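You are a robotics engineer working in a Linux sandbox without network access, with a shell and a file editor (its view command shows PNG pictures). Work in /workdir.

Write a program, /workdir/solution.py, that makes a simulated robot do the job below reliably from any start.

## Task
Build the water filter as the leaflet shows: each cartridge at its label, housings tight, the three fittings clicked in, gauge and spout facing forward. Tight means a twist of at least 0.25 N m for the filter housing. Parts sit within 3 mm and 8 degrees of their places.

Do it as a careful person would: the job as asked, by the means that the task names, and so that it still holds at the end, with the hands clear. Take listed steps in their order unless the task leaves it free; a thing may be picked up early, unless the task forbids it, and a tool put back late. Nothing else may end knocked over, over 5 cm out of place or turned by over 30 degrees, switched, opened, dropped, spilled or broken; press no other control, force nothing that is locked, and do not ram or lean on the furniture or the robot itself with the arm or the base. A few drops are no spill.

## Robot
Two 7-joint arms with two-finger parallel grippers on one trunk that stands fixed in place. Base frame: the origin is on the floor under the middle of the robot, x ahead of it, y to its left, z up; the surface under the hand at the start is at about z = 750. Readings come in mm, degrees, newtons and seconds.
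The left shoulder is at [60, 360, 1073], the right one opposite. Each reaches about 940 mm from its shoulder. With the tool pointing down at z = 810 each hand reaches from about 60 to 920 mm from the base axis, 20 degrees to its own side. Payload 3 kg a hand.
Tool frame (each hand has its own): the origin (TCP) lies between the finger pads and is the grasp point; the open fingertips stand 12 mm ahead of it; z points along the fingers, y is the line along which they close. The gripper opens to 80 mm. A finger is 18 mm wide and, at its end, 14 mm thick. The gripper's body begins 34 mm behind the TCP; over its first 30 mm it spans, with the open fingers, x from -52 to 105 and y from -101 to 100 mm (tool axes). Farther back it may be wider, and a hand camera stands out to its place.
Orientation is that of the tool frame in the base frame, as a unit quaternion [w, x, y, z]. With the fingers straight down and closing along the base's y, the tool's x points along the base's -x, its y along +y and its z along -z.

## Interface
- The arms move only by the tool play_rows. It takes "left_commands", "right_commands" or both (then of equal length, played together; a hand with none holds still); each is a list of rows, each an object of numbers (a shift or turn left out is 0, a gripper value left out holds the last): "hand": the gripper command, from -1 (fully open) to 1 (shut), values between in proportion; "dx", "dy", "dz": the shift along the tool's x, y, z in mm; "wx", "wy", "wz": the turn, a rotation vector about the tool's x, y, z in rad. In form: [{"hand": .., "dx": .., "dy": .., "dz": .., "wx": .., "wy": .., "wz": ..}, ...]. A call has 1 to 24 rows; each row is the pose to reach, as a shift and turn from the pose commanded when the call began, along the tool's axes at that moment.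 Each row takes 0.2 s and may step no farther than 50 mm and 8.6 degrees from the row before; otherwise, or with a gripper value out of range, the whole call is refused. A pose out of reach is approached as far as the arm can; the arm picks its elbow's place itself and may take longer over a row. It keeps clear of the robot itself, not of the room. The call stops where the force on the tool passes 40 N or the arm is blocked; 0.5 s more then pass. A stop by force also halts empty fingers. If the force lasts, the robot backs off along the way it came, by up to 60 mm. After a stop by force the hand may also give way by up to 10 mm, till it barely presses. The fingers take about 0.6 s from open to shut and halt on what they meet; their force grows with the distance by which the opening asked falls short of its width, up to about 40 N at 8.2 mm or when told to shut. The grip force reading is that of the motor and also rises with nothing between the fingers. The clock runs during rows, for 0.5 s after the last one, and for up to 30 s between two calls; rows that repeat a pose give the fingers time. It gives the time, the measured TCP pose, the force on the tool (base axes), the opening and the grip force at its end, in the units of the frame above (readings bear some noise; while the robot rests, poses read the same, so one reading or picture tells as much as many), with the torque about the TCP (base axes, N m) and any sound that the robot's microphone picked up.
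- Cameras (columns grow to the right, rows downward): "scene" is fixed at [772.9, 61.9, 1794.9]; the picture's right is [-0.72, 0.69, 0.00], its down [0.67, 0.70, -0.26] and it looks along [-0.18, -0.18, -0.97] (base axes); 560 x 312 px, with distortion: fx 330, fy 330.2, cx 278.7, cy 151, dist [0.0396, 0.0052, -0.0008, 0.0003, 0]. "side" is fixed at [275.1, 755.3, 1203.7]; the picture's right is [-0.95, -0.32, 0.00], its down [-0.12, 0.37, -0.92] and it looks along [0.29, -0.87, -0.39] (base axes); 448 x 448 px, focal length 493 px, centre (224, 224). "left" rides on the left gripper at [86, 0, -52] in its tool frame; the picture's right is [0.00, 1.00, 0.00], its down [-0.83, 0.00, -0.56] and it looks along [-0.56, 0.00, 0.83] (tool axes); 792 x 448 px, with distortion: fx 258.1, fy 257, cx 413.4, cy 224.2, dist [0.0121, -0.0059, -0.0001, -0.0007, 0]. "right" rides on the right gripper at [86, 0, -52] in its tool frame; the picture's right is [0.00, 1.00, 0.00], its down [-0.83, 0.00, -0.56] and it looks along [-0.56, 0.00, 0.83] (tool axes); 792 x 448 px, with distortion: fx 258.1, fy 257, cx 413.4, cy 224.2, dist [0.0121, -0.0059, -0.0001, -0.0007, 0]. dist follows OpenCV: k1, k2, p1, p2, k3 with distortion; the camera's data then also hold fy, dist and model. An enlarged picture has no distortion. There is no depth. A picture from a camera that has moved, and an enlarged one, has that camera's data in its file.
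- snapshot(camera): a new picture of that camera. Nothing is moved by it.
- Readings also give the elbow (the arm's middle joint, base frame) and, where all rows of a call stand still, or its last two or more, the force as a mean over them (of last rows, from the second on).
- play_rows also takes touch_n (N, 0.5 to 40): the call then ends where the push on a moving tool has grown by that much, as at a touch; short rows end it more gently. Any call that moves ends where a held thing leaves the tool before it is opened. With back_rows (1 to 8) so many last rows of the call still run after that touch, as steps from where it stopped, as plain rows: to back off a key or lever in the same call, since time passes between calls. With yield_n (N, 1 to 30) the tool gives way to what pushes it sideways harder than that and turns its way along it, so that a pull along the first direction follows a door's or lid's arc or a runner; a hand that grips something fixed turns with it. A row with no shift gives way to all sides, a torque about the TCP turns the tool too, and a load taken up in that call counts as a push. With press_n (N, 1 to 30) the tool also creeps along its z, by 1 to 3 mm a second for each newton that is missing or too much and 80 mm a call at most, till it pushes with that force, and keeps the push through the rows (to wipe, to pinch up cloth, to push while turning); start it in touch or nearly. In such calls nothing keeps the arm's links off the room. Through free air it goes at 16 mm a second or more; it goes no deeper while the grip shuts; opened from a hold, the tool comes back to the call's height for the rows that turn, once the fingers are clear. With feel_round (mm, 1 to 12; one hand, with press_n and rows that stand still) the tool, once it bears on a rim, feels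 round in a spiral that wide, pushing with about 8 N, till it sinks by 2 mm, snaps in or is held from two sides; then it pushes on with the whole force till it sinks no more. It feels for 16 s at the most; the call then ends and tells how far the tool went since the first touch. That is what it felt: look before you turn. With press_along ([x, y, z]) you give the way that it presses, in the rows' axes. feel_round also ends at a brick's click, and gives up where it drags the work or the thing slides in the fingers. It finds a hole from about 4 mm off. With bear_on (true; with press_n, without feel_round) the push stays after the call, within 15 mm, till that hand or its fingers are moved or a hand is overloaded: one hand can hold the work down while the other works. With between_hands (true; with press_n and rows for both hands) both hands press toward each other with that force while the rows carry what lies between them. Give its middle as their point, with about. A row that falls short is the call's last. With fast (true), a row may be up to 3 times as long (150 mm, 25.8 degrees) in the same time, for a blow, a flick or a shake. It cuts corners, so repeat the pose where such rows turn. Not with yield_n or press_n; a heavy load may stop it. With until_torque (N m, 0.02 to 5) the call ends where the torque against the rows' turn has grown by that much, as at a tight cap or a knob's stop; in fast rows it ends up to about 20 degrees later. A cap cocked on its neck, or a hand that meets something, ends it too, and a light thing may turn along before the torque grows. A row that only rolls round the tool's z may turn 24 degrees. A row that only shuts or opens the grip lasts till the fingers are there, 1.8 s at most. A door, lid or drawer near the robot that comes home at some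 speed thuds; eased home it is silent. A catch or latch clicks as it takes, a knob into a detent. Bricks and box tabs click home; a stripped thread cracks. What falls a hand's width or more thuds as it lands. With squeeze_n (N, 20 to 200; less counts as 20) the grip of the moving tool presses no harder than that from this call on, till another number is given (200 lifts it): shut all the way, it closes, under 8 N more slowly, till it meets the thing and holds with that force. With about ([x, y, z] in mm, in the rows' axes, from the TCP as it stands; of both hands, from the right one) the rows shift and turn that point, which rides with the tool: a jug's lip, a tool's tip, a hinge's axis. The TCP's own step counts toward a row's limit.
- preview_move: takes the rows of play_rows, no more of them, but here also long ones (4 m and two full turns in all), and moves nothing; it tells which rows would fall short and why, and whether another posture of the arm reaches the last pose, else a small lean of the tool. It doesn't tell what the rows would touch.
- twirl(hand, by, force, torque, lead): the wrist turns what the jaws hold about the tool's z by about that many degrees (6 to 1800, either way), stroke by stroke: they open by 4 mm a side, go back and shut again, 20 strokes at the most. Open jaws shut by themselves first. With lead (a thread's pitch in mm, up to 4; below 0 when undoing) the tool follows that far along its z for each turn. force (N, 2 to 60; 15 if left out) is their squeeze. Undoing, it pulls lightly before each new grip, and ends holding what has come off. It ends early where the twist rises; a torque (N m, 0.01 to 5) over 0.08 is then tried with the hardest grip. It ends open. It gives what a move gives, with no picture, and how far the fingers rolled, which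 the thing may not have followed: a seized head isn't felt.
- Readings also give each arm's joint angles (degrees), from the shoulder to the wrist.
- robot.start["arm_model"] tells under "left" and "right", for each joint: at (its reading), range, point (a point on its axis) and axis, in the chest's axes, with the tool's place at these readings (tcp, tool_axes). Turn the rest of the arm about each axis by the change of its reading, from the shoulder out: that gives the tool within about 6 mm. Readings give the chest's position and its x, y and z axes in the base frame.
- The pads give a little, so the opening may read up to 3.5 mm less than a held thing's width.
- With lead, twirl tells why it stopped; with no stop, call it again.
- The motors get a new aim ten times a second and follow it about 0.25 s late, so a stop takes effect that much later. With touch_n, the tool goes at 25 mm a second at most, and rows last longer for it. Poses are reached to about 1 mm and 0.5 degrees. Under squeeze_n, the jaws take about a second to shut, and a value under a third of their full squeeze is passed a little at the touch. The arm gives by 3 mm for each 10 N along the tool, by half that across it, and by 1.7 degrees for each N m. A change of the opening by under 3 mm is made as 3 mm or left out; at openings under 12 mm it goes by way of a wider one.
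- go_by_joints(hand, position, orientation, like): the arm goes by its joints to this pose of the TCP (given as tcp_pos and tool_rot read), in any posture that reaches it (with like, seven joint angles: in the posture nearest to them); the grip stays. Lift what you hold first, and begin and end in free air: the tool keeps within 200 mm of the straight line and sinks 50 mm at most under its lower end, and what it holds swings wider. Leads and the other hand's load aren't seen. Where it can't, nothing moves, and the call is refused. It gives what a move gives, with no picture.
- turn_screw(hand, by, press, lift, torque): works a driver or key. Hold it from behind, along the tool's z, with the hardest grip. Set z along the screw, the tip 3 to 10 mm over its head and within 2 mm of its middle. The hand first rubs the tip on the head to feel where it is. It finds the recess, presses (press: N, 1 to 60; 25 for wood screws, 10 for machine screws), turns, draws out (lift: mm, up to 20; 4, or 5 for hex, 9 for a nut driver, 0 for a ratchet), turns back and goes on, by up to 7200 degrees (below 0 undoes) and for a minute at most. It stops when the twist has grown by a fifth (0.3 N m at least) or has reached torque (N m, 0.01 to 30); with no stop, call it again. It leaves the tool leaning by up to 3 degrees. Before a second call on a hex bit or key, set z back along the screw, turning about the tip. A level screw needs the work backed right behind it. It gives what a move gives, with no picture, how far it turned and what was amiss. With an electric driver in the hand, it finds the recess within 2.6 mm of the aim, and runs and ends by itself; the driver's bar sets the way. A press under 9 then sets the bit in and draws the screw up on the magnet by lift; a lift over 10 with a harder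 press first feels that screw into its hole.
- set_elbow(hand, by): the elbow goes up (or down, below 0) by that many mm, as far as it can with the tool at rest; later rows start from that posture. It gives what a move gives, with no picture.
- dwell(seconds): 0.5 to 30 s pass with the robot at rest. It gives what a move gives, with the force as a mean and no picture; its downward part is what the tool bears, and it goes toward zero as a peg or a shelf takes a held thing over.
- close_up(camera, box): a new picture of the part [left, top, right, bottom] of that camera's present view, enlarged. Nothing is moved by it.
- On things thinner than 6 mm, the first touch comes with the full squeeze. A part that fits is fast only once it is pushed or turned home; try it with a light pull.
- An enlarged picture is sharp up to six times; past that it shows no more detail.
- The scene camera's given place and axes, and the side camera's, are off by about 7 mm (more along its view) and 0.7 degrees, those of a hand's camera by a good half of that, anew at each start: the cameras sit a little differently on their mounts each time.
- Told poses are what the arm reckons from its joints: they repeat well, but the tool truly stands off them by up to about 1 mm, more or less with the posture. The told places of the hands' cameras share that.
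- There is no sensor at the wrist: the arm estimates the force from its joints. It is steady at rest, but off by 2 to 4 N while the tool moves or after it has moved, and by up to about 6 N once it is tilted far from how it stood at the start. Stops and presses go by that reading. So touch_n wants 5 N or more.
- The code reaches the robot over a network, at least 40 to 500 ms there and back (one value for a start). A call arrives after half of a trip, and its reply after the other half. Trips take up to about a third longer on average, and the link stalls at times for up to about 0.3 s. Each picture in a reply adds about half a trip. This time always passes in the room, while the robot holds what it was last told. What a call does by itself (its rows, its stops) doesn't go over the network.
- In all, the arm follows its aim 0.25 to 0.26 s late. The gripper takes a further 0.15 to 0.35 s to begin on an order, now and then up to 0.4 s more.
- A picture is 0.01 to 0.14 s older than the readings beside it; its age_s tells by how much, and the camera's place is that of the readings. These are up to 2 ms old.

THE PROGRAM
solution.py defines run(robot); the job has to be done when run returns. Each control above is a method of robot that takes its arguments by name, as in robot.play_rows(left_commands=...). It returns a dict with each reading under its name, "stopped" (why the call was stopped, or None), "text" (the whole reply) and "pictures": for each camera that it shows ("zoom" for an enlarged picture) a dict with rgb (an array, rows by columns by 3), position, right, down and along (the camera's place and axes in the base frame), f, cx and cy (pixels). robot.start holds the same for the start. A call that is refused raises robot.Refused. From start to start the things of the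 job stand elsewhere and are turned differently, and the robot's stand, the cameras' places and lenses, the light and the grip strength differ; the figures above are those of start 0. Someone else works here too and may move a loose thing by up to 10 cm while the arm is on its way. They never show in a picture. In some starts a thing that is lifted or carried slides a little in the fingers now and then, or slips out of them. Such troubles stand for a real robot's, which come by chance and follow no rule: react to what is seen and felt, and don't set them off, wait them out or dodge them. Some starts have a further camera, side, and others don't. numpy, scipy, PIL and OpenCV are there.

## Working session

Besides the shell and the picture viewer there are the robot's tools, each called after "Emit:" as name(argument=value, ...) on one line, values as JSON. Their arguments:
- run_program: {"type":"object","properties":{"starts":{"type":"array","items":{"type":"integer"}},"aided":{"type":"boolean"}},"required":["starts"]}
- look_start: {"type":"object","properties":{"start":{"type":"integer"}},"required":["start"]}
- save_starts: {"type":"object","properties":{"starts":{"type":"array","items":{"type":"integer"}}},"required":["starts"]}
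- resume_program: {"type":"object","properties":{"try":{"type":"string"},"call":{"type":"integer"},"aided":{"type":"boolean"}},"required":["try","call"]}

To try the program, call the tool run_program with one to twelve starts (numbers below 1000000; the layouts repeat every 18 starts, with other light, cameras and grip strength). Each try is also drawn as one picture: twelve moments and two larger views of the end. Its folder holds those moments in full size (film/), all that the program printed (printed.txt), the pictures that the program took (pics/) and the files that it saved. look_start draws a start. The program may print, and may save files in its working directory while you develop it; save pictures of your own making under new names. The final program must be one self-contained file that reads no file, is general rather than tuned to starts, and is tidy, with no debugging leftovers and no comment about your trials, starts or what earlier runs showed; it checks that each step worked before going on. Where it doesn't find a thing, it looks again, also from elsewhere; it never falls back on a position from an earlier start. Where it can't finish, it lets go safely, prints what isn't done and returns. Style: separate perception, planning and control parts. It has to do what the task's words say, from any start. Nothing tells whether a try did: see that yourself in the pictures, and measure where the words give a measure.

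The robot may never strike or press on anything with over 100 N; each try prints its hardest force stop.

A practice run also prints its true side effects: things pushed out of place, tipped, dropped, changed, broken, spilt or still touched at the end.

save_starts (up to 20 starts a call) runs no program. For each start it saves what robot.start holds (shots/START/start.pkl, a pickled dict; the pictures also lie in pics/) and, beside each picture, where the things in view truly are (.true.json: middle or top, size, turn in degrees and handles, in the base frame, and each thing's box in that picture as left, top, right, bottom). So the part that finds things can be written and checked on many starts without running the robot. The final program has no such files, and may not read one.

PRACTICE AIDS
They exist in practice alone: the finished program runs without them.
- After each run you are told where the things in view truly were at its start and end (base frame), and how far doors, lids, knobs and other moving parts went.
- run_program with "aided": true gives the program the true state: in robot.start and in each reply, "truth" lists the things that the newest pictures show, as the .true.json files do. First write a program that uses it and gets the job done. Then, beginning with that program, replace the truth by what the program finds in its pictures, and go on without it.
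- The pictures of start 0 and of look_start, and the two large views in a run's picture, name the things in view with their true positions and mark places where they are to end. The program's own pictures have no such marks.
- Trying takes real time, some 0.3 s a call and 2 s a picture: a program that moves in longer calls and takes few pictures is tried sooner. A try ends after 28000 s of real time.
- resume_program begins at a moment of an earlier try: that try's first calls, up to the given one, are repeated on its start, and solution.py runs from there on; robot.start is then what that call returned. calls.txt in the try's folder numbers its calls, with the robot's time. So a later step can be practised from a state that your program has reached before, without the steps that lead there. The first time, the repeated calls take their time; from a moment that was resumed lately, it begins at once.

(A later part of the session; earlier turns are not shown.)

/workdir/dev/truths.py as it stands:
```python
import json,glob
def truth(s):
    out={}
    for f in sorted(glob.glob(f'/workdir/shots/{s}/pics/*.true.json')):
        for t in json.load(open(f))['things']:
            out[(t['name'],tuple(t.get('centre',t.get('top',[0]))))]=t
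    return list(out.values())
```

```bash
cd /workdir && cat src/40_plan.py src/50_control.py
```

```text
# ======================================================================================
# Planning
# ======================================================================================

SIDES = {"left": 1, "right": -1}
UPPER_ARM, FOREARM, FOREARM_SET, WRIST_LINK, HAND_LENGTH = 326.6, 392.8, 12.1, 88, 207
ROLL_MIDDLE, ROLL_RANGE = -45, 164  # of the last joint
RUN_UP = 25  # the last stretch of a reach, made along the fingers
MARGINS, CROWDING = (2, 4, 6, 10, 16, 24), np.array([np.inf, 9, 4, 2, 0.8, 0.25, 0])
REGRASP = 4

Posture = namedtuple("Posture", "wrist span swing bend roll")
Move = namedtuple("Move", "cost part side grasp pick drop target goal")
Stroke = namedtuple("Stroke", "cost side grasp start sweep")


@functools.cache
def hand_outline(opening):
    """Points on the hand (tool frame), and how much of a margin each one needs below itself."""
    fingers = [Block((-9, opening / 2 + set_back, low), (9, opening / 2 + set_back + 14, high), turn(Z, side))
               for side in (0, 180) for set_back, low, high in ((0, -9, 12), (6, -22, -12), (12, -34, -24))]
    body = [Block((-21, -102, -110), (21, 102, -35)), Block((-53, -15, -87), (-28, 15, -47)),
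            Block((-16, -16, -15), (16, 16, 15), shift(96, 0, -70) @ turn(Y, -34)),
            Block((30, -12, -100), (80, 12, -80)), Block((-25, -95, -165), (25, -45, -120)),
            Rod(-110 * Z, -260 * Z, 47)]
    fingers = np.vstack([solid.skin(14) for solid in fingers])
    body = np.vstack([solid.skin(13) for solid in body[:4]] + [solid.skin(24) for solid in body[4:]])
    return np.vstack([fingers, body]), np.r_[np.zeros(len(fingers)), np.full(len(body), 0.5)]


def part_outline(kind):
    return np.vstack([solid.skin(6) for solid in kind.shape.solids or [Rod(-2 * Z, 2 * Z, 28.5)]])


def spread(poses, points):
    """The points as carried by each of many poses."""
    return points @ poses[:, :3, :3].transpose(0, 2, 1) + place(poses)[:, None]


class Relief:
    """The heights of all solids as seen from above, widened by each of the margins."""
    CORNER, CELL, CELLS = np.array([250, -800]), 2, np.array([500, 800])

    def __init__(self, solids):
        top = np.full(self.CELLS, TABLE_HEIGHT, np.float32)
        points = np.vstack([solid.skin(2.5) for solid in solids])
        np.maximum.at(top, self.cells(points), points[:, 2])
        layers = []
        for cells in range(1, MARGINS[-1] // self.CELL + 1):
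            top = cv2.dilate(top, cv2.getStructuringElement(cv2.MORPH_RECT if cells % 2 else cv2.MORPH_CROSS, (3, 3)))
            layers += [top] * (cells * self.CELL in MARGINS)
        self.layers = layers

    def cells(self, points):
        index = np.clip(((points[..., :2] - self.CORNER) / self.CELL).astype(int), 0, self.CELLS - 1)
        return index[..., 0], index[..., 1]

    def crowding(self, clouds, below=0):
        """For each cloud of points, a cost that grows as its margin shrinks."""
        cells = self.cells(clouds)
        kept = sum((clouds[..., 2] - below * margin >= layer[cells]).all(-1)
                   for margin, layer in zip(MARGINS, self.layers))
        return CROWDING[kept]

    def depth(self, points, margin):
        """How far the points lie, at the most, under the top of anything within the margin."""
        return (self.layers[MARGINS.index(margin)][self.cells(points)] - points[..., 2]).max()


def posture(shoulder, tools):
    """How an arm stands, elbow up, at these tool poses.

    Span is the way from shoulder to wrist; swing, bend and roll are the wrist's three joints.
    """
    ahead, tool_x = tools[:, :3, 2], tools[:, :3, 0]
    flange, link = place(tools) - HAND_LENGTH * ahead, unit(place(tools) - shoulder)
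    for _ in range(8):
        link = unit(link - dot(link, ahead)[:, None] * ahead)
        wrist = flange - WRIST_LINK * link
        span, out = norm(wrist - shoulder, axis=1), unit((wrist - shoulder) * (1, 1, 0))
        at_wrist = np.arccos(np.clip((span ** 2 + FOREARM ** 2 - UPPER_ARM ** 2) / (2 * span * FOREARM), -1, 1))
        dip = (np.arcsin((shoulder[2] - wrist[:, 2]) / span) + at_wrist + math.radians(FOREARM_SET))[:, None]
        forearm, above = np.cos(dip) * out - np.sin(dip) * Z, np.sin(dip) * out + np.cos(dip) * Z
        sideways = dot(ahead, np.cross(Z, out))
        # Leaning straight outward, the wrist bends back a little rather than swing round.
        pull = forearm + 0.35 * np.exp(-(sideways[:, None] / 0.2) ** 2) * above
        link = link + 3 * (pull - dot(pull, ahead)[:, None] * ahead)
    link = unit(link)
    swing = np.degrees(np.arctan2(sideways, dot(pull - ahead, above)))
    roll = np.degrees(np.arctan2(dot(np.cross(link, tool_x), ahead), -dot(link, tool_x)))
    return Posture(wrist, span, swing, angle_between(forearm, ahead),
                   wrapped(np.sign(shoulder[1]) * roll, ROLL_MIDDLE))


def strain(shoulder, tools):
    """A cost for each tool pose that grows as the arm nears its limits."""
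    arm = posture(shoulder, tools)
    spare = np.array([(UPPER_ARM + FOREARM - 10 - arm.span) / 25, (arm.span - 245) / 50,
                      (125 - np.abs(arm.swing)) / 50, arm.bend / 30 + 0.1,
                      (ROLL_RANGE - 12 - np.abs(arm.roll - ROLL_MIDDLE)) / 45])
    across = np.maximum(-np.sign(shoulder[1]) * place(tools)[:, 1], 0) / 150
    cost = (2 * np.maximum(1 - spare, 0) ** 2).sum(0) + across ** 2 + np.abs(arm.roll) / 400
    return np.where((spare > 0).all(0), cost, np.inf)


def run_up(tool):
    return tool @ shift(0, 0, -RUN_UP)


def lean_and_yaw(tool):
    lean = tilt(-Z, tool[:3, 2])
    return rotation_vector(lean), heading(-(lean.T @ tool)[:3, 0])


def glide(shoulder, start, roll, end, stride):
    """Tool poses from start to end that turn the way round which the last joint, now at roll, allows."""
    states = []
    for tool, joint in ((start, roll), (end, posture(shoulder, end[None]).roll[0])):
        lean, yaw = lean_and_yaw(tool)
        yaw = wrapped(yaw, np.sign(shoulder[1]) * joint + heading(place(tool) - shoulder))
        states.append(np.r_[place(tool), np.degrees(lean), yaw])
    change = states[1] - states[0]
    count = math.ceil(max(norm(change[:3]) / stride, (norm(change[3:6]) + abs(change[6])) / 7.5, 1))
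    return np.array([shift(state[:3]) @ turn(state[3:6], 1) @ turn(Z, state[6]) @ DOWN
                     for state in np.linspace(*states, count + 1)])


def straight(start, end, stride):
    """Poses after start on the straight way to end."""
    step = untwist(end @ inverse(start), place(start))
    count = math.ceil(max(norm(step[:3]) / stride, math.degrees(norm(step[3:])) / 7.5, 1))
    return [twist(step * k / count, place(start)) @ start for k in range(1, count + 1)]


def lifted_clear(path, points, relief):
    """The path, raised as far as these points (tool frame) need to pass over everything."""
    grounded = spread(np.array([at_height(tool, 0) for tool in path]), points)
    height = min(relief.depth(grounded, margin) + 20 + 4 * (16 - margin) for margin in (2, 6, 16))
    return np.array([at_height(tool, max(height, tool[2, 3])) for tool in path])


def within_reach(shoulder, tool):
    """A pose to look from, drawn toward the shoulder if it has to be."""
    inward = unit((shoulder - place(tool)) * (1, 1, 0))
    nearer = np.array([shift(inward * way) @ tool for way in range(0, 300, 10)])
    return nearer[np.isfinite(strain(shoulder, nearer)).argmax()]


def route(shoulder, start, roll, end, points, relief, stride):
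    """A way through free air from above one tool pose to above another."""
    direct = lifted_clear(glide(shoulder, start, roll, end, stride), points, relief)
    if direct[:, 2, 3].max() <= max(1000, start[2, 3], end[2, 3]):
        return direct
    # Tall furniture is in the way: turn the hand nearer to the robot.
    halt = shoulder + (480, -shoulder[1] / 2, -130)
    legs = [start, shift(halt - place(start)) @ start, shift(halt - place(end)) @ end, end]
    rolls = [roll, *posture(shoulder, np.array(legs[1:3])).roll]
    detour = np.vstack([glide(shoulder, a, joint, b, stride) for a, joint, b in zip(legs, rolls, legs[1:])])
    return min(direct, lifted_clear(detour, points, relief), key=lambda path: path[:, 2, 3].max())


class Planner:
    """Chooses the hand, the grasp and any stops on the way that bring a part to its goal."""

    def __init__(self, shoulders):
        self.shoulders = shoulders
        self.shunned = []  # (side, tool pose) that proved not to work

    def tool_costs(self, side, tools):
        """What it costs an arm to stand at each tool pose and to come down to it."""
        shoulder = self.shoulders[side]
        cost = np.maximum(strain(shoulder, tools), strain(shoulder, shift(0, 0, 90) @ tools))
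        for bad in (pose for shunned_side, pose in self.shunned if shunned_side == side):
            alike = np.einsum("nij,ij->n", tools[:, :3, :3], bad[:3, :3]) > 1 + 2 * math.cos(math.radians(22))
            cost += 12 * (alike & (norm(place(tools) - place(bad), axis=1) < 15))
        return cost

    def rate(self, kind, pose, relief):
        """The cost of each hand and grasp for a part at a pose, and the tool poses that have it."""
        spins = np.array([pose @ turn(Z, spin) for spin in (range(0, 360, 10) if kind.round else [0])])
        tools = spins @ np.array([grasp.pose for grasp in kind.grasps])[:, None]
        lean = angle_between(tools[..., :3, 2], -Z)
        costs = np.full((len(SIDES), *lean.shape), np.inf)
        usable = (lean < 56) & (np.abs(tools[..., 2, 1]) < 0.4)
        if usable.any():
            for row, side in zip(costs, SIDES):
                row[usable] = self.tool_costs(side, tools[usable]) + (lean[usable] / 32) ** 2
        for number, grasp in enumerate(kind.grasps):
            usable = np.isfinite(costs[:, number]).any(0)
            if usable.any():
                here, (points, below) = tools[number, usable], hand_outline(grasp.opening)
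                crowding = np.maximum(*(relief.crowding(spread(at, points), below) for at in (here, run_up(here))))
                for row, side in zip(costs, SIDES):
                    wrists = posture(self.shoulders[side], here).wrist[:, None] + 60 * circle(16) - 55 * Z
                    row[number, usable] += np.maximum(crowding, relief.crowding(wrists, 0.5))
        return costs.min(2), tools[np.arange(len(kind.grasps)), costs.argmin(2)]

    @staticmethod
    def stops(part, bench, others, relief):
        """Free places to put a part down at, with their costs."""
        kind, outline = part.kind, part_outline(part.kind)
        spots = carry(bench.board, lattice(np.arange(-125, 126, 25), np.arange(-300, 301, 25), [0]))
        reach = circle(24) * np.array([0.2, 0.4, 0.6])[:, None, None] * (kind.size / 1.2 + 12)
        costs = relief.crowding(spots[:, None] + reach.reshape(-1, 3) + 0.1 * Z)
        costs += norm(spots - part.middle, axis=1) / 400
        options = []
        for _ in range(8):
            if costs.min() < 6:
                spot, cost = spots[costs.argmin()], costs.min()
                costs[norm(spots - spot, axis=1) < 70] = np.inf
                options += [(cost, bench.resting(kind, rest, spot, yaw))
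                            for rest in kind.rests[kind.stem or kind is RINGS:]
                            for yaw in ([0] if rest[2, 2] > 0.5 else range(0, 360, 30))]
        for spot in carry(bench.board, list(HOLDERS.values())) if kind.stem else ():
            if all(rod.distance(spot + np.outer((5, 15, 25), Z)).min() > 9 for other in others for rod in other.solids):
                poses = np.array([shift(spot) @ turn(Z, yaw) @ kind.rests[0]
                                  for yaw in ([0] if kind.round else range(0, 360, 30))])
                options += zip(relief.crowding(spread(poses, outline[outline[:, 2] > 20])), poses)
        return [(cost, pose) for cost, pose in options if np.isfinite(cost)]

    def next_move(self, part, goal, bench, others):
        """The first move of the cheapest way to the goal; its cost is infinite if there is none."""
        kind, target = part.kind, goal.pose(bench.base, goal.landing)
        solids = bench.solids(others)
        relief = Relief(solids)
        beside = Relief([solid for solid in solids
                         if isinstance(solid, Block) or norm((solid.start - place(target))[:2]) > 5])
        pick_costs, picks = self.rate(kind, part.pose, relief)
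        onward, drops = self.rate(kind, target, beside)
        slants = np.array([grasp.slant for grasp in kind.grasps])
        onward = onward + np.where(slants <= (45 if kind.stem else 30), slants / 12, np.inf)
        onward += norm(place(target) - part.middle) / 300
        targets = np.broadcast_to(target, drops.shape).copy()
        direct = np.ones(onward.shape, bool)
        if np.isfinite(pick_costs).any() and (pick_costs + onward).min() > 2 * REGRASP:
            stops = [(cost, pose, *self.rate(kind, pose, relief))
                     for cost, pose in self.stops(part, bench, others, relief)]
            for cost, pose, costs, tools in 3 * stops:
                by_stop = cost + REGRASP + costs + (costs + onward).min()
                better = by_stop < onward
                onward[better], drops[better], targets[better], direct[better] = by_stop[better], tools[better], pose, False
        best = np.unravel_index((pick_costs + onward).argmin(), onward.shape)
        return Move((pick_costs + onward)[best], part, list(SIDES)[best[0]], kind.grasps[best[1]],
                    picks[best], drops[best], targets[best], goal if direct[best] else None)

    def screw_stroke(self, housing, relief):
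        """The hand and grasp with the best clockwise stroke round a housing on its thread."""
        strokes, turns = [Stroke(np.inf, *[None] * 4)], np.arange(0, -720, -10)
        for side, grasp in itertools.product(SIDES, HOUSINGS.grasps):
            if grasp.slant <= 30:
                tools = np.array([housing @ turn(Z, angle) @ grasp.pose for angle in turns])
                points, below = hand_outline(grasp.opening - 4)
                costs = self.tool_costs(side, tools) + relief.crowding(spread(tools, points), below) / 4
                for first, sweep in itertools.product(range(36), range(4, 29)):
                    cost = costs[first:first + sweep + 1].max() + 36 / sweep + grasp.slant / 10
                    strokes.append(Stroke(cost, side, grasp, turn(Z, turns[first]) @ grasp.pose, 10 * sweep))
        return min(strokes, key=lambda stroke: stroke.cost)


# ======================================================================================
# Control
# ======================================================================================

ROW_FIELDS, ROWS_PER_CALL = ("dx", "dy", "dz", "wx", "wy", "wz"), 20
FULLY_OPEN, TOUCH = 80, 8


class Setback(Exception):
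    """A step went otherwise than planned."""


class Arm:
    """One arm with its gripper and its camera."""

    def __init__(self, robot, side):
        self.robot, self.side = robot, side
        self.shoulder = np.add(robot.start["chest position"], robot.start["arm_model"][side]["point"][0])
        self.read(robot.start)
        self.lens = View(robot.start["pictures"][side], self.pose)
        self.mount_error = SAME

    def read(self, reply):
        def reading(name):
            return np.array(reply[f"{self.side}_{name}"])

        self.pose = shift(reading("tcp_pos"))
        self.pose[:3, :3] = Rotation.from_quat(np.roll(reading("tool_rot"), -1)).as_matrix()
        self.force, self.torque, self.width = reading("ft_force"), reading("ft_torque"), float(reading("grip_width"))
        self.roll, self.clicked = reading("joint angles")[6], "heard: snap" in reply["text"]

    def command(self, rows, **options):
        """Play rows and tell whether something stopped them."""
        try:
            reply = self.robot.play_rows(**{f"{self.side}_commands": rows}, **options)
        except self.robot.Refused as refusal:
            raise Setback(f"a move was refused: {refusal}") from refusal
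        self.read(reply)
        if "left the tool" in (reply["stopped"] or ""):
            raise Setback("a part slipped out of the fingers")
        return bool(reply["stopped"])

    def rows(self, poses):
        return [dict(zip(ROW_FIELDS, untwist(inverse(self.pose) @ pose, 0 * Z).tolist())) for pose in poses]

    def follow(self, poses, **options):
        """Go through the poses and tell whether something stopped the tool."""
        for first in range(0, len(poses), ROWS_PER_CALL):
            batch = poses[max(first - 1, 0):first + ROWS_PER_CALL]
            if self.command(self.rows(batch), **options):
                return True
            if any(np.greater(gap(self.pose, batch[-1]), (12, 5))):
                raise Setback(f"the {self.side} arm fell short of its aim")
        return False

    def fly(self, poses):
        if self.follow(poses):
            raise Setback(f"the {self.side} arm met something on its way")

    def line(self, target, stride=30):
        self.fly(straight(self.pose, target, stride))

    def settle(self, target):
        """Go to a nearby pose as exactly as the arm can."""
        for _ in range(4):
            if any(np.greater(gap(self.pose, target), (0.35, 0.25))):
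                self.line(target, 12)

    def feel(self, target, slack=3):
        """Go gently toward a pose till the tool touches; tell how far short it stopped."""
        for _ in range(4):
            before = self.pose
            touched = self.follow(straight(self.pose, target, 5), touch_n=TOUCH)
            if not touched or gap(self.pose, target)[0] < slack or gap(self.pose, before)[0] < 1.5:
                break
        return gap(self.pose, target)[0]

    def feel_round(self):
        """Let a part that bears on a rim find its way in."""
        self.command([{"dz": 0}] * 4, press_n=10, feel_round=4, press_along=(-self.pose[2, :3]).tolist())

    def push_home(self):
        """Push straight down, harder and harder, and tell whether it clicked."""
        down, free, pushed = -self.pose[2, :3], self.force[2], 0
        while not self.clicked and pushed < 16 and self.force[2] - free < 30:
            pushed += 2
            if self.command([dict(zip(ROW_FIELDS, (down * way).tolist())) for way in (1, 2)]):
                return self.clicked
        clicked = self.clicked
        self.command([dict(zip(ROW_FIELDS, (-down * max(pushed - 2, 0)).tolist()))])
        return clicked or self.clicked

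    def spin(self, axis, degrees, pitch, step, **options):
        """Turn clockwise about an upward axis (tool frame) through the TCP, sinking by a thread's pitch."""
        count = math.ceil(abs(degrees) / step)
        for first in range(0, count, 24):
            angles = np.arange(1, min(24, count - first) + 1) * degrees / count
            rows = [dict(zip(ROW_FIELDS, np.r_[-axis * pitch * angle / 360, -axis * math.radians(angle)].tolist()))
                    for angle in angles]
            if self.command(rows, **options):
                return True
        return False

    def grip(self, opening):
        self.command([{"hand": float(np.clip(1 - 2 * opening / FULLY_OPEN, -1, 1))}])

    def can_follow(self, poses):
        preview = self.robot.preview_move(**{f"{self.side}_commands": self.rows(poses)})
        return "fall short" not in preview["text"]

    def view(self, picture):
        tips = [(self.width / 2 + 7.5) * side * Y for side in (1, -1)]
        fingers = [Rod(tip + 12 * Z, tip - 12 * Z, 11) for tip in tips]
        fingers += [Rod(tip - 12 * Z, tip + 14 * unit(tip) - 36 * Z, 13) for tip in tips]
        return View(picture, self.pose, self.mount_error, [finger.at(self.pose) for finger in fingers])

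    def snapshot(self):
        return self.view(self.robot.snapshot(camera=self.side)["pictures"][self.side])

    def zoom(self, points):
        """An enlarged picture that holds these points as far as the camera sees them."""
        self.lens.tool = self.pose
        self.lens.remount(self.mount_error)
        pixels, size = np.clip(self.lens.project(points)[0], 0, self.lens.size), self.lens.size
        half = size / 2 * np.clip((np.ptp(pixels, axis=0) / size).max(), 1 / 6, 1)
        middle = np.clip((pixels.min(0) + pixels.max(0)) / 2, half, size - half)
        box = np.r_[middle - half, middle + half].round().astype(int).tolist()
        return self.view(self.robot.close_up(camera=self.side, box=box)["pictures"]["zoom"])
```

```bash
cd /workdir && cat src/60_job.py; cat dev/pv.py dev/dry.py dev/mont.py
```

```text
# ======================================================================================
# The job
# ======================================================================================

PARKING = {side: shift(430, 380 * sign, 1080) @ DOWN for side, sign in SIDES.items()}
LOOKOUTS = {"left": [(-90, 0), (-90, 260), (50, 230)], "right": [(-90, -260), (50, -240)]}
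LOOKOUT_HEIGHT = 255
THREAD_PITCH, TIGHT = 2.5, 0.4
MOVES_PER_PART = 8


class GiveUp(Exception):
    """The job cannot be finished."""


def surroundings(points, margin):
    return (points[:, None] + margin * lattice(*[(-0.7, 0.7)] * 3)).reshape(-1, 3)


class Job:
    def __init__(self, robot):
        self.robot = robot
        self.arms = {side: Arm(robot, side) for side in SIDES}
        self.planner = Planner({side: arm.shoulder for side, arm in self.arms.items()})
        self.bench, self.steps = None, leaflet_steps(CARTRIDGES)
        self.loose, self.doubted, self.built = [], [], []
        self.load = None  # the move whose part is in a hand, and the part's pose in the tool frame
        self.surveys = 0

    # ---- the world as it is known

    def parts(self, but=None):
        installed = [Part(goal.kind, goal.pose(self.bench.base, goal.home)) for goal in self.built]
        return [part for part in self.loose + installed if part is not but]

    def relief(self):
        return Relief(self.bench.solids(self.parts()))

    def blockers(self, but=None):
        return [solid for part in self.parts(but) if not part.kind.shape.clear for solid in part.solids]

    # ---- getting about

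    def outline(self, arm):
        points = hand_outline(5 * math.ceil(arm.width / 5))[0]
        if self.load and self.load[0].side == arm.side:
            return np.vstack([points, carry(self.load[1], part_outline(self.load[0].part.kind))])
        return points

    def travel(self, arm, target):
        """Go up and over everything to a pose, or to the lowest free place above it."""
        for other in self.arms.values():
            if other is not arm and target is not PARKING[arm.side]:
                self.park(other)
        points, relief = self.outline(arm), self.relief()
        end = lifted_clear([target], points, relief)[0]
        path = route(arm.shoulder, arm.pose, arm.roll, end, points, relief, 30 if self.load else 44)
        if path[0, 2, 3] > arm.pose[2, 3] + 1:
            arm.line(path[0], 20 if self.load else 40)
        arm.fly(path[1:])
        if path[-1, 2, 3] > end[2, 3] + 1:
            arm.line(end, 14)

    def park(self, arm):
        if gap(arm.pose, PARKING[arm.side])[0] > 30:
            self.travel(arm, PARKING[arm.side])

    def withdraw(self, arm, opening):
        arm.grip(opening)
        arm.line(run_up(arm.pose), 12)

    # ---- looking

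    def find_bench(self):
        for yaw in (None, 0, 30, -30):
            for arm in self.arms.values() if yaw is not None else ():
                arm.fly(glide(arm.shoulder, arm.pose, arm.roll, PARKING[arm.side] @ turn(Z, yaw), 44)[1:])
            views = [arm.snapshot() for arm in self.arms.values()]
            board = find_board(views)
            base = find_base(views, board.pose)
            if min(board.score, base.score) > LIKELY:
                self.bench = Bench(board.pose, base.pose)
                return
        raise GiveUp("the base is not to be seen")

    def calibrate(self, arm):
        """Learn how the hand's camera sits, from pictures of the base."""
        def picture(offset, yaw, lean):
            tool = self.bench.base @ shift(offset * (1, sign, 1)) @ turn(Z, yaw) @ turn(Y, -lean) @ DOWN
            self.travel(arm, within_reach(arm.shoulder, tool))
            return arm.zoom(carry(self.bench.base, lattice((-65, 35), (-150, 150), (0, 30))))

        sign = SIDES[arm.side]
        for rise in (0, 25, 50):
            arm.mount_error = SAME
            rolled = [picture(np.array([-86, 60, 170 + rise]), yaw - 12 * sign, 0) for yaw in (-80, 0, 80)]
            tilted = [[picture(np.array([-130, 120, 170 + rise]), -35 * sign, 22)],
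                      [picture(np.array([-40, -20, 190 + rise]), 10 * sign, -15)]]
            arm.mount_error, base = calibrate([rolled, *tilted], self.bench.base)
            if base.score > 0.5:
                self.bench.base = level(base.pose)
                return
            self.bench.base = find_base([arm.snapshot()], self.bench.board).pose
        raise GiveUp(f"the {arm.side} camera does not show the base clearly")

    def overview(self, arm):
        """Pictures of the arm's side of the board, from other places each time."""
        views, yaw = [], (0, 25, -25)[self.surveys % 3]
        for x, y in LOOKOUTS[arm.side]:
            tool = self.bench.board @ shift(x, y - 2 * yaw, LOOKOUT_HEIGHT) @ turn(Z, yaw) @ DOWN
            self.travel(arm, within_reach(arm.shoulder, tool))
            views.append(arm.snapshot())
        return views

    def take_stock(self, views):
        """Find the board, the base and every loose part anew."""
        self.surveys += 1
        board, base = refit_board(views, self.bench.board), find_base(views, self.bench.board)
        self.bench.board = board.pose if board.score > LIKELY else self.bench.board
        if base.score > LIKELY and gap(base.pose, self.bench.base)[0] > 4:
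            self.bench.base = base.pose
        self.loose = []
        for kind in KINDS:
            wanted = sum(goal.kind is kind for step in self.steps for goal in step if goal not in self.built)
            if wanted:
                self.loose += find_parts(kind, views, self.bench, self.parts(), self.doubted)[:wanted]

    def survey(self):
        self.take_stock([view for arm in self.arms.values() for view in self.overview(arm)])

    def sight_base(self, arm, spot, blockers):
        """Refit the base to a picture of the part of it around a spot (base frame)."""
        around_spot = np.clip(spot + lattice((-70, 50), (-110, 110), (0, 60)), (-70, -155, 0), (35, 155, 60))
        view = arm.zoom(carry(self.bench.base, around_spot))
        base = locate(assembly(self.built), self.bench.base, spot, view, blockers, 0.5)
        if base.score < LIKELY:
            raise Setback("the base is not where it was")
        self.bench.base = base.pose
        return view

    # ---- moving one part

    def choose_move(self, goals):
        for goal in goals:
            for _ in range(4):
                moves = [self.planner.next_move(part, goal, self.bench, self.parts(but=part))
                         for part in self.loose if part.kind is goal.kind]
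                move = min(moves, key=lambda option: option.cost, default=None)
                if move is None or np.isinf(move.cost):
                    break
                if self.in_reach(move):
                    return move
        raise Setback(f"no {goals[0].kind.name} lies where a hand can take it")

    def in_reach(self, move):
        """Whether the robot's own preview finds both ends of a move in reach."""
        arm = self.arms[move.side]
        for tool in (move.pick, move.drop):
            path = glide(arm.shoulder, arm.pose, arm.roll, at_height(tool, max(tool[2, 3], 900)), 44)
            if not arm.can_follow([*path[::-4][::-1], tool]):
                self.planner.shunned.append((move.side, tool))
                return False
        return True

    def aim(self, arm, move):
        """Look at the part from above; the tool pose that takes it, or None if the move needs a new plan."""
        part = move.part
        if abs(arm.width - move.grasp.opening) > 1:
            arm.grip(move.grasp.opening)
        self.travel(arm, shift(0, 0, 55) @ run_up(move.pick))
        view = arm.zoom(surroundings(carry(part.pose, part_outline(part.kind)), 14))
        seen = look_closely(part, [view], self.bench, self.blockers(but=part))
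        if seen.score < LIKELY + 0.05:
            self.doubted.append(part)
            raise Setback(f"the {part.kind.name} is not where it was")
        believed, part.pose = part.pose, seen.pose
        if apart(part.kind, believed, seen.pose) > 6:
            return None
        if part.kind.round:
            part.pose = around(part.middle, tilt(believed[:3, 2], seen.pose[:3, 2])) @ shift(
                part.middle - carry(believed, part.kind.middle)) @ believed
        return part.pose @ inverse(believed) @ move.pick

    def pick_up(self, arm, move, tool):
        part, grasp = move.part, move.grasp
        arm.line(at_height(run_up(tool), arm.pose[2, 3]))
        arm.line(shift(0, 0, 10) @ run_up(tool), 12)
        arm.settle(shift(0, 0, 10) @ run_up(tool))
        probe = 2.5 * (part.kind is RINGS)  # a ring is pinched just over the top that it lies on
        if arm.feel(run_up(tool)) > 3 or arm.feel(shift(0, 0, -probe) @ tool, 3 + probe) > 3 + probe:
            raise Setback(f"the fingers met something beside the {part.kind.name}")
        arm.settle(at_height(tool, arm.pose[2, 3] + 0.7) if probe else tool)
        arm.grip(0)
        if abs(arm.width - grasp.width) > 2.5:
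            raise Setback(f"the fingers did not close on the {part.kind.name}")
        hold = inverse(arm.pose) @ part.pose
        centred = inverse(tool) @ part.pose
        hold[1, 3] = centred[1, 3]
        self.loose.remove(part)
        self.load = move, hold
        arm.line(shift(0, 0, 20) @ arm.pose, 8)

    def sight_target(self, arm, move, target):
        """Look at the held part and at where it goes; the part's pose there, as now seen."""
        kind, hold = move.part.kind, self.load[1]
        tool = target @ inverse(hold)
        self.travel(arm, shift(20 * Z - 25 * unit(tool[:3, 0] * (1, 1, 0))) @ tool)
        held = look_at_held(kind, hold, arm.zoom(surroundings(carry(arm.pose @ hold, part_outline(kind)), 10)))
        if held.score < LIKELY:
            raise Setback(f"the {kind.name} is not seen in the fingers")
        self.load = move, held.pose
        blockers = Part(kind, arm.pose @ held.pose).solids
        if move.goal:
            before = self.bench.base
            self.sight_base(arm, move.goal.spot, blockers)
            return self.bench.base @ inverse(before) @ target
        if kind.stem and target[2, 2] > 0.5:
            holder = shift(place(target) - place(kind.rests[0]))
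            view = arm.zoom(surroundings(place(holder)[None], 40))
            seen = locate(HOLDER, holder, 0 * Z, view, blockers, 0.1)
            return seen.pose @ inverse(holder) @ target if seen.score > LIKELY else target
        return target

    def set_down(self, arm, move):
        """Lower the held part onto or into its target."""
        kind, goal = move.part.kind, move.goal
        target = move.drop @ inverse(move.grasp.pose)
        guided = goal is not None or (kind.stem and target[2, 2] > 0.5)
        rise = 6 + (goal.entry - goal.landing if goal else 12)
        for _ in range(3):
            target = self.sight_target(arm, move, target)
            tool = target @ inverse(self.load[1])
            arm.line(at_height(tool, arm.pose[2, 3]))
            arm.line(shift(0, 0, rise) @ tool, 12)
            arm.settle(shift(0, 0, rise) @ tool)
            arm.feel(shift(0, 0, -4) @ tool, 6)
            if guided and kind is not RINGS and arm.pose[2, 3] - tool[2, 3] > 2.5:
                arm.feel_round()
                arm.feel(at_height(arm.pose, tool[2, 3] - 4), 6)
            if arm.pose[2, 3] - tool[2, 3] < (2.5 if guided else 7):
                return
            arm.line(at_height(arm.pose, tool[2, 3] + rise), 8)
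        raise Setback(f"the {kind.name} does not go into its place")

    def let_go(self, arm):
        """Open the hand and back away; the part as it now stands."""
        (move, hold), self.load = self.load, None
        part = Part(move.part.kind, arm.pose @ hold)
        if part.kind is RINGS:
            # The inner finger has little room, so the hand shifts outward as it opens.
            outward = -np.sign(hold[1, 3])
            arm.command([{"hand": 0.7, "dy": outward}, {"dy": 2 * outward}, {"dy": 2 * outward}])
            arm.line(run_up(arm.pose), 12)
        else:
            self.withdraw(arm, move.grasp.opening)
        return part

    def carry_out(self, move):
        arm = self.arms[move.side]
        tool = self.aim(arm, move)
        if tool is None:
            return
        self.pick_up(arm, move, tool)
        self.set_down(arm, move)
        if move.goal and move.part.kind.stem and not arm.push_home():
            raise Setback(f"the {move.part.kind.name} does not click in")
        part = self.let_go(arm)
        if not move.goal:
            part.pose = self.bench.levelled(part.kind, part.pose)
            self.loose.append(part)
            return
        self.loose.append(part)
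        if part.kind is RINGS:
            self.press_ring(arm, move.goal)
        elif part.kind is HOUSINGS:
            arm = self.tighten(part, move.goal)
        if not self.is_home(arm, move.goal, part):
            raise Setback(f"the {part.kind.name} is not seated")
        self.loose.remove(part)
        self.built.append(move.goal)

    # ---- making parts fast

    def press_ring(self, arm, goal):
        """Push a ring down its boss with both fingertips."""
        slant = angle_between(arm.pose[:3, 2], -Z)
        tips = place(goal.pose(self.bench.base, goal.home + 2.2 + fingertip_depth(slant)))
        tool = shift(tips - place(arm.pose)) @ arm.pose
        arm.line(at_height(arm.pose, tips[2] + 36))
        arm.line(shift(0, 0, 36) @ tool)
        arm.grip(49)
        arm.settle(shift(0, 0, 18) @ tool)
        arm.feel(shift(0, 0, -3) @ tool, 4.5)
        arm.line(shift(0, 0, 36) @ tool, 12)

    def tighten(self, part, goal):
        """Screw a housing down till it resists; the arm that did it."""
        others = Relief(self.bench.solids([other for other in self.parts(but=part)
                                           if norm((other.middle - part.middle)[:2]) > 20]))
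        stroke = self.planner.screw_stroke(goal.pose(self.bench.base, goal.home), others)
        if np.isinf(stroke.cost):
            raise Setback("no hand can turn the housing")
        arm, opening = self.arms[stroke.side], stroke.grasp.opening - 4
        axis, quick = stroke.grasp.pose[2, :3], 7.5 if stroke.grasp.slant else 20
        if abs(arm.width - opening) > 1:
            arm.grip(opening)
        middle = goal.pose(self.bench.base, goal.home) @ turn(Z, -stroke.sweep / 2) @ stroke.start
        self.travel(arm, shift(0, 0, 50) @ middle)
        self.sight_base(arm, goal.spot, part.solids)
        start = goal.pose(self.bench.base, goal.home + 2) @ stroke.start
        self.travel(arm, start)
        arm.settle(at_height(start, arm.pose[2, 3]))
        if arm.feel(start) > 3:
            raise Setback("the fingers met the housing's top")
        turned = 0
        while turned < 2000:
            arm.settle(start)
            arm.grip(0)
            if abs(arm.width - stroke.grasp.width) > 2.5:
                raise Setback("the housing is not between the fingers")
            brisk = float(np.clip(900 - turned, 0, stroke.sweep))
            stopped = arm.spin(axis, brisk, THREAD_PITCH, quick, until_torque=0.6) or arm.spin(
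                axis, stroke.sweep - brisk, THREAD_PITCH, 5, until_torque=TIGHT + 0.05)
            swept = wrapped(heading(start[:3, 1]) - heading(arm.pose[:3, 1]), 150) if stopped else stroke.sweep
            turned += max(swept, 10)
            loaded = arm.torque[2]
            arm.grip(opening)
            if loaded - arm.torque[2] > TIGHT:
                arm.line(shift(0, 0, 40) @ arm.pose, 12)
                return arm
            arm.spin(axis, -swept, THREAD_PITCH, quick)
        raise Setback("the housing does not get tight")

    def is_home(self, arm, goal, part):
        home = goal.pose(self.bench.base, goal.home)
        self.travel(arm, shift(0, 0, 35) @ arm.pose)
        view = self.sight_base(arm, goal.spot, part.solids)
        home = goal.pose(self.bench.base, goal.home)
        view = arm.zoom(surroundings(carry(home, part_outline(goal.kind)), 12))
        blockers = self.blockers(but=part) + [solid.at(self.bench.base) for solid in BASE.solids]
        seen = look_at_seated(goal.kind, home, view, blockers)
        part.pose = seen.pose
        return seen.score > LIKELY and apart(goal.kind, seen.pose, home) < 3.5

    # ---- the whole

    def make_safe(self):
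        """Put down whatever a hand holds and lift both hands clear."""
        for arm in self.arms.values():
            if self.load and self.load[0].side == arm.side and abs(arm.width - self.load[0].grasp.width) < 2.5:
                pick = self.load[0].pick
                self.travel(arm, pick)
                arm.settle(at_height(pick, arm.pose[2, 3]))
                arm.feel(shift(0, 0, -3) @ pick, 6)
                self.loose.append(self.let_go(arm))
            elif arm.pose[2, 3] < 950:
                self.withdraw(arm, min(arm.width + 12, FULLY_OPEN))
        self.load = None

    def prepare(self):
        self.find_bench()
        views = []
        for arm in self.arms.values():
            self.calibrate(arm)
            views += self.overview(arm)
        self.steps = leaflet_steps(read_labels(views, self.bench.base))
        self.take_stock(views)

    def build(self):
        for step in self.steps:
            for _ in range(MOVES_PER_PART * len(step)):
                goals = [goal for goal in step if goal not in self.built]
                if not goals:
                    break
                try:
                    self.carry_out(self.choose_move(goals))
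                except Setback as setback:
                    print(f"Looking again: {setback}.")
                    self.make_safe()
                    self.survey()
            if any(goal not in self.built for goal in step):
                raise GiveUp("a step failed again and again")


def run(robot):
    job = Job(robot)
    try:
        job.prepare()
        job.build()
    except (GiveUp, Setback) as trouble:
        missing = [goal.kind.name for step in job.steps for goal in step if goal not in job.built]
        print(f"Stopping: {trouble}. Not done: {', '.join(missing)}.")
    else:
        print("The water filter is built.")
    job.make_safe()
    for arm in job.arms.values():
        job.park(arm)
import sys,glob,pickle,time,types,os
import numpy as np,cv2
sys.path.insert(0,'/workdir/dev')
from mont import mont
np.set_printoptions(precision=2,suppress=True,linewidth=200)
exec(''.join(open(f).read() for f in sorted(glob.glob('/workdir/src/*.py'))))
STARTS=[18,20,21,22,23,25,28,33]
def load(s):
    D=pickle.load(open(f'/workdir/data/{s}.pkl','rb'))
    for v in D['views']:
        T=shift(v['p']);T[:3,:3]=v['R'];v['tool']=T
    b=np.mean([t['centre'] for t in D['truth'] if 'ring' in t['name']],0)+[95,0,0]; b[2]=755
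    D['board']=b
    return D
def draw(view,items,k=1):
    im=np.clip((np.exp(view.tones[0])-.12)*95,0,255).astype(np.uint8)
    if k!=1: im=cv2.resize(im,None,fx=k,fy=k,interpolation=cv2.INTER_CUBIC)
    for shape,pose in items:
        if pose is None: continue
        e=shape.edges(pose,view.eye,view.blockers)
        for u in (view.project(e.points)[0]+.5)*k-.5:
            if np.all(abs(u)<5000): cv2.circle(im,(int(u[0]*16),int(u[1]*16)),20,(255,255,0),-1,cv2.LINE_AA,4)
    return im
def show(ims,cols=3,scale=.64): mont(ims,'/workdir/pics/a.png',cols,scale,True)
def truth_of(D,kind):
    return [t for t in D['truth'] if {'cap':'end cap'}.get(kind.name,kind.name) in t['name']]
def cmp(D,part,off=0):
    t=min(truth_of(D,part.kind),key=lambda t:norm(part.middle-t['centre']))
    return t,part.middle-off-t['centre']
import sys,pickle,numpy as np,runpy,os
sys.path.insert(0,'/workdir/dev')
from truths import truth
from scipy.spatial.transform import Rotation as Rot
class Dry:
    class Refused(Exception): pass
    def __init__(s,n):
        s.start=pickle.load(open(f'/workdir/shots/{n}/start.pkl','rb')); s.start['truth']=truth(n); s.st=dict(s.start); s.n=0
    def play_rows(s,**k):
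        for side in('left','right'):
            if side+'_commands' in k:
                r=k[side+'_commands'][-1]; q=s.st[side+'_tool_rot']; R=Rot.from_quat([*q[1:],q[0]])
                s.st[side+'_tcp_pos']=list(np.array(s.st[side+'_tcp_pos'])+R.apply([r.get(a,0) for a in('dx','dy','dz')]))
                q=(R*Rot.from_rotvec([r.get(a,0) for a in('wx','wy','wz')])).as_quat(); s.st[side+'_tool_rot']=[q[3],*q[:3]]
        return dict(s.st,text='')
    def preview_move(s,**k): return dict(text='every row')
    def snapshot(s,camera): return dict(pictures={camera:s.start['pictures'][camera]},text='',stopped=None)
    def close_up(s,camera,box): return dict(pictures={'zoom':s.start['pictures'][camera]},text='',stopped=None)
os.chdir('/tmp'); runpy.run_path('/workdir/solution.py')['run'](Dry(int(sys.argv[1])))
import sys
from PIL import Image, ImageDraw
def mont(files,out,cols=3,scale=.66,rot=True):
    ims=[]
    for f in files:
        im=Image.open(f).convert('RGB') if isinstance(f,str) else Image.fromarray(f)
        if rot: im=im.rotate(180)
        im=im.resize((int(im.width*scale),int(im.height*scale)),Image.LANCZOS)
        if isinstance(f,str): ImageDraw.Draw(im).text((2,2),f.split('/')[-1],fill=(255,255,0))
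        ims.append(im)
    w=max(i.width for i in ims);h=max(i.height for i in ims)
    W=Image.new('RGB',(w*cols,h*((len(ims)+cols-1)//cols)))
    for i,im in enumerate(ims): W.paste(im,((i%cols)*w,(i//cols)*h))
    W.save(out)
if __name__=='__main__':
    mont(sys.argv[4:],'/workdir/pics/a.png',int(sys.argv[1]),float(sys.argv[2]),bool(int(sys.argv[3])))
```

```bash
cd /workdir && ls runs | tail -8; ls runs/018*/ runs/018*/pics | head -40; head -c 1500 runs/018*/calls.txt; cat dev/truths.py
```

```text
016_start20
016_start21
016_start23
016_start25
016_start28
016_start33
017_start6
018_start6
runs/018_start6/:
calls.txt
film
film.png
log.pkl
pics
printed.txt
solution.py

runs/018_start6/pics:
000_left.json
000_left.png
000_right.json
000_right.png
000_scene.json
000_scene.png
000_side.json
000_side.png
1 1.9 s play_rows
2 2.2 s preview_move
3 3.5 s play_rows
4 4.8 s play_rows
5 5.0 s preview_move
6 6.8 s play_rows
7 8.5 s play_rows
8 8.7 s preview_move
9 13.4 s play_rows
10 16.0 s play_rows
11 20.7 s play_rows
12 23.0 s play_rows
13 23.2 s preview_move
14 28.0 s play_rows
15 29.7 s play_rows
16 34.4 s play_rows
17 36.2 s play_rows
18 36.4 s preview_move
19 41.1 s play_rows
20 45.8 s play_rows
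21 46.8 s play_rows
22 47.0 s preview_move
23 51.0 s play_rows
24 54.9 s play_rows
25 55.1 s preview_move
26 58.7 s play_rows
27 61.7 s play_rows
28 62.0 s preview_move
29 66.7 s play_rows
30 69.0 s play_rows
31 73.8 s play_rows
32 76.1 s play_rows
33 76.3 s preview_move
34 81.0 s play_rows
35 82.8 s play_rows
36 87.5 s play_rows
37 89.3 s play_rows
38 89.6 s preview_move
39 94.3 s play_rows
40 95.2 s play_rows
41 99.9 s play_rows
42 100.8 s play_rows
43 101.1 s preview_move
44 102.4 s play_rows
45 103.7 s play_rows
46 103.9 s preview_move
47 105.7 s play_rows
48 107.4 s play_rows
49 107.7 s preview_move
50 112.4 s play_rows
51 114.0 s play_rows
52 118.7 s play_rows
53 120.2 s play_rows
54 120.5 s preview_move
55 125.2 s play_rows
56 126.1 s play_rows
57 130.8 s play_rows
58 131.8 s play_rows
59 132.0 s preview_move
60 135.9 s play_rows
61 140.1 s play_rows
62 140.3 s preview_move
63 143.0 s play_rows
64 145.8 s play_rows
65 146.0 s preview_move
66 150.7 s play_rows
67 153.2 s play_rows
68 157.9 s play_rows
69 160.3 s play_rows
70 160.5 s preview_move
71 165.2 s play_rows
72 167.0 s plimport json,glob
def truth(s):
    out={}
    for f in sorted(glob.glob(f'/workdir/shots/{s}/pics/*.true.json')):
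        for t in json.load(open(f))['things']:
            out[(t['name'],tuple(t.get('centre',t.get('top',[0]))))]=t
    return list(out.values())
```

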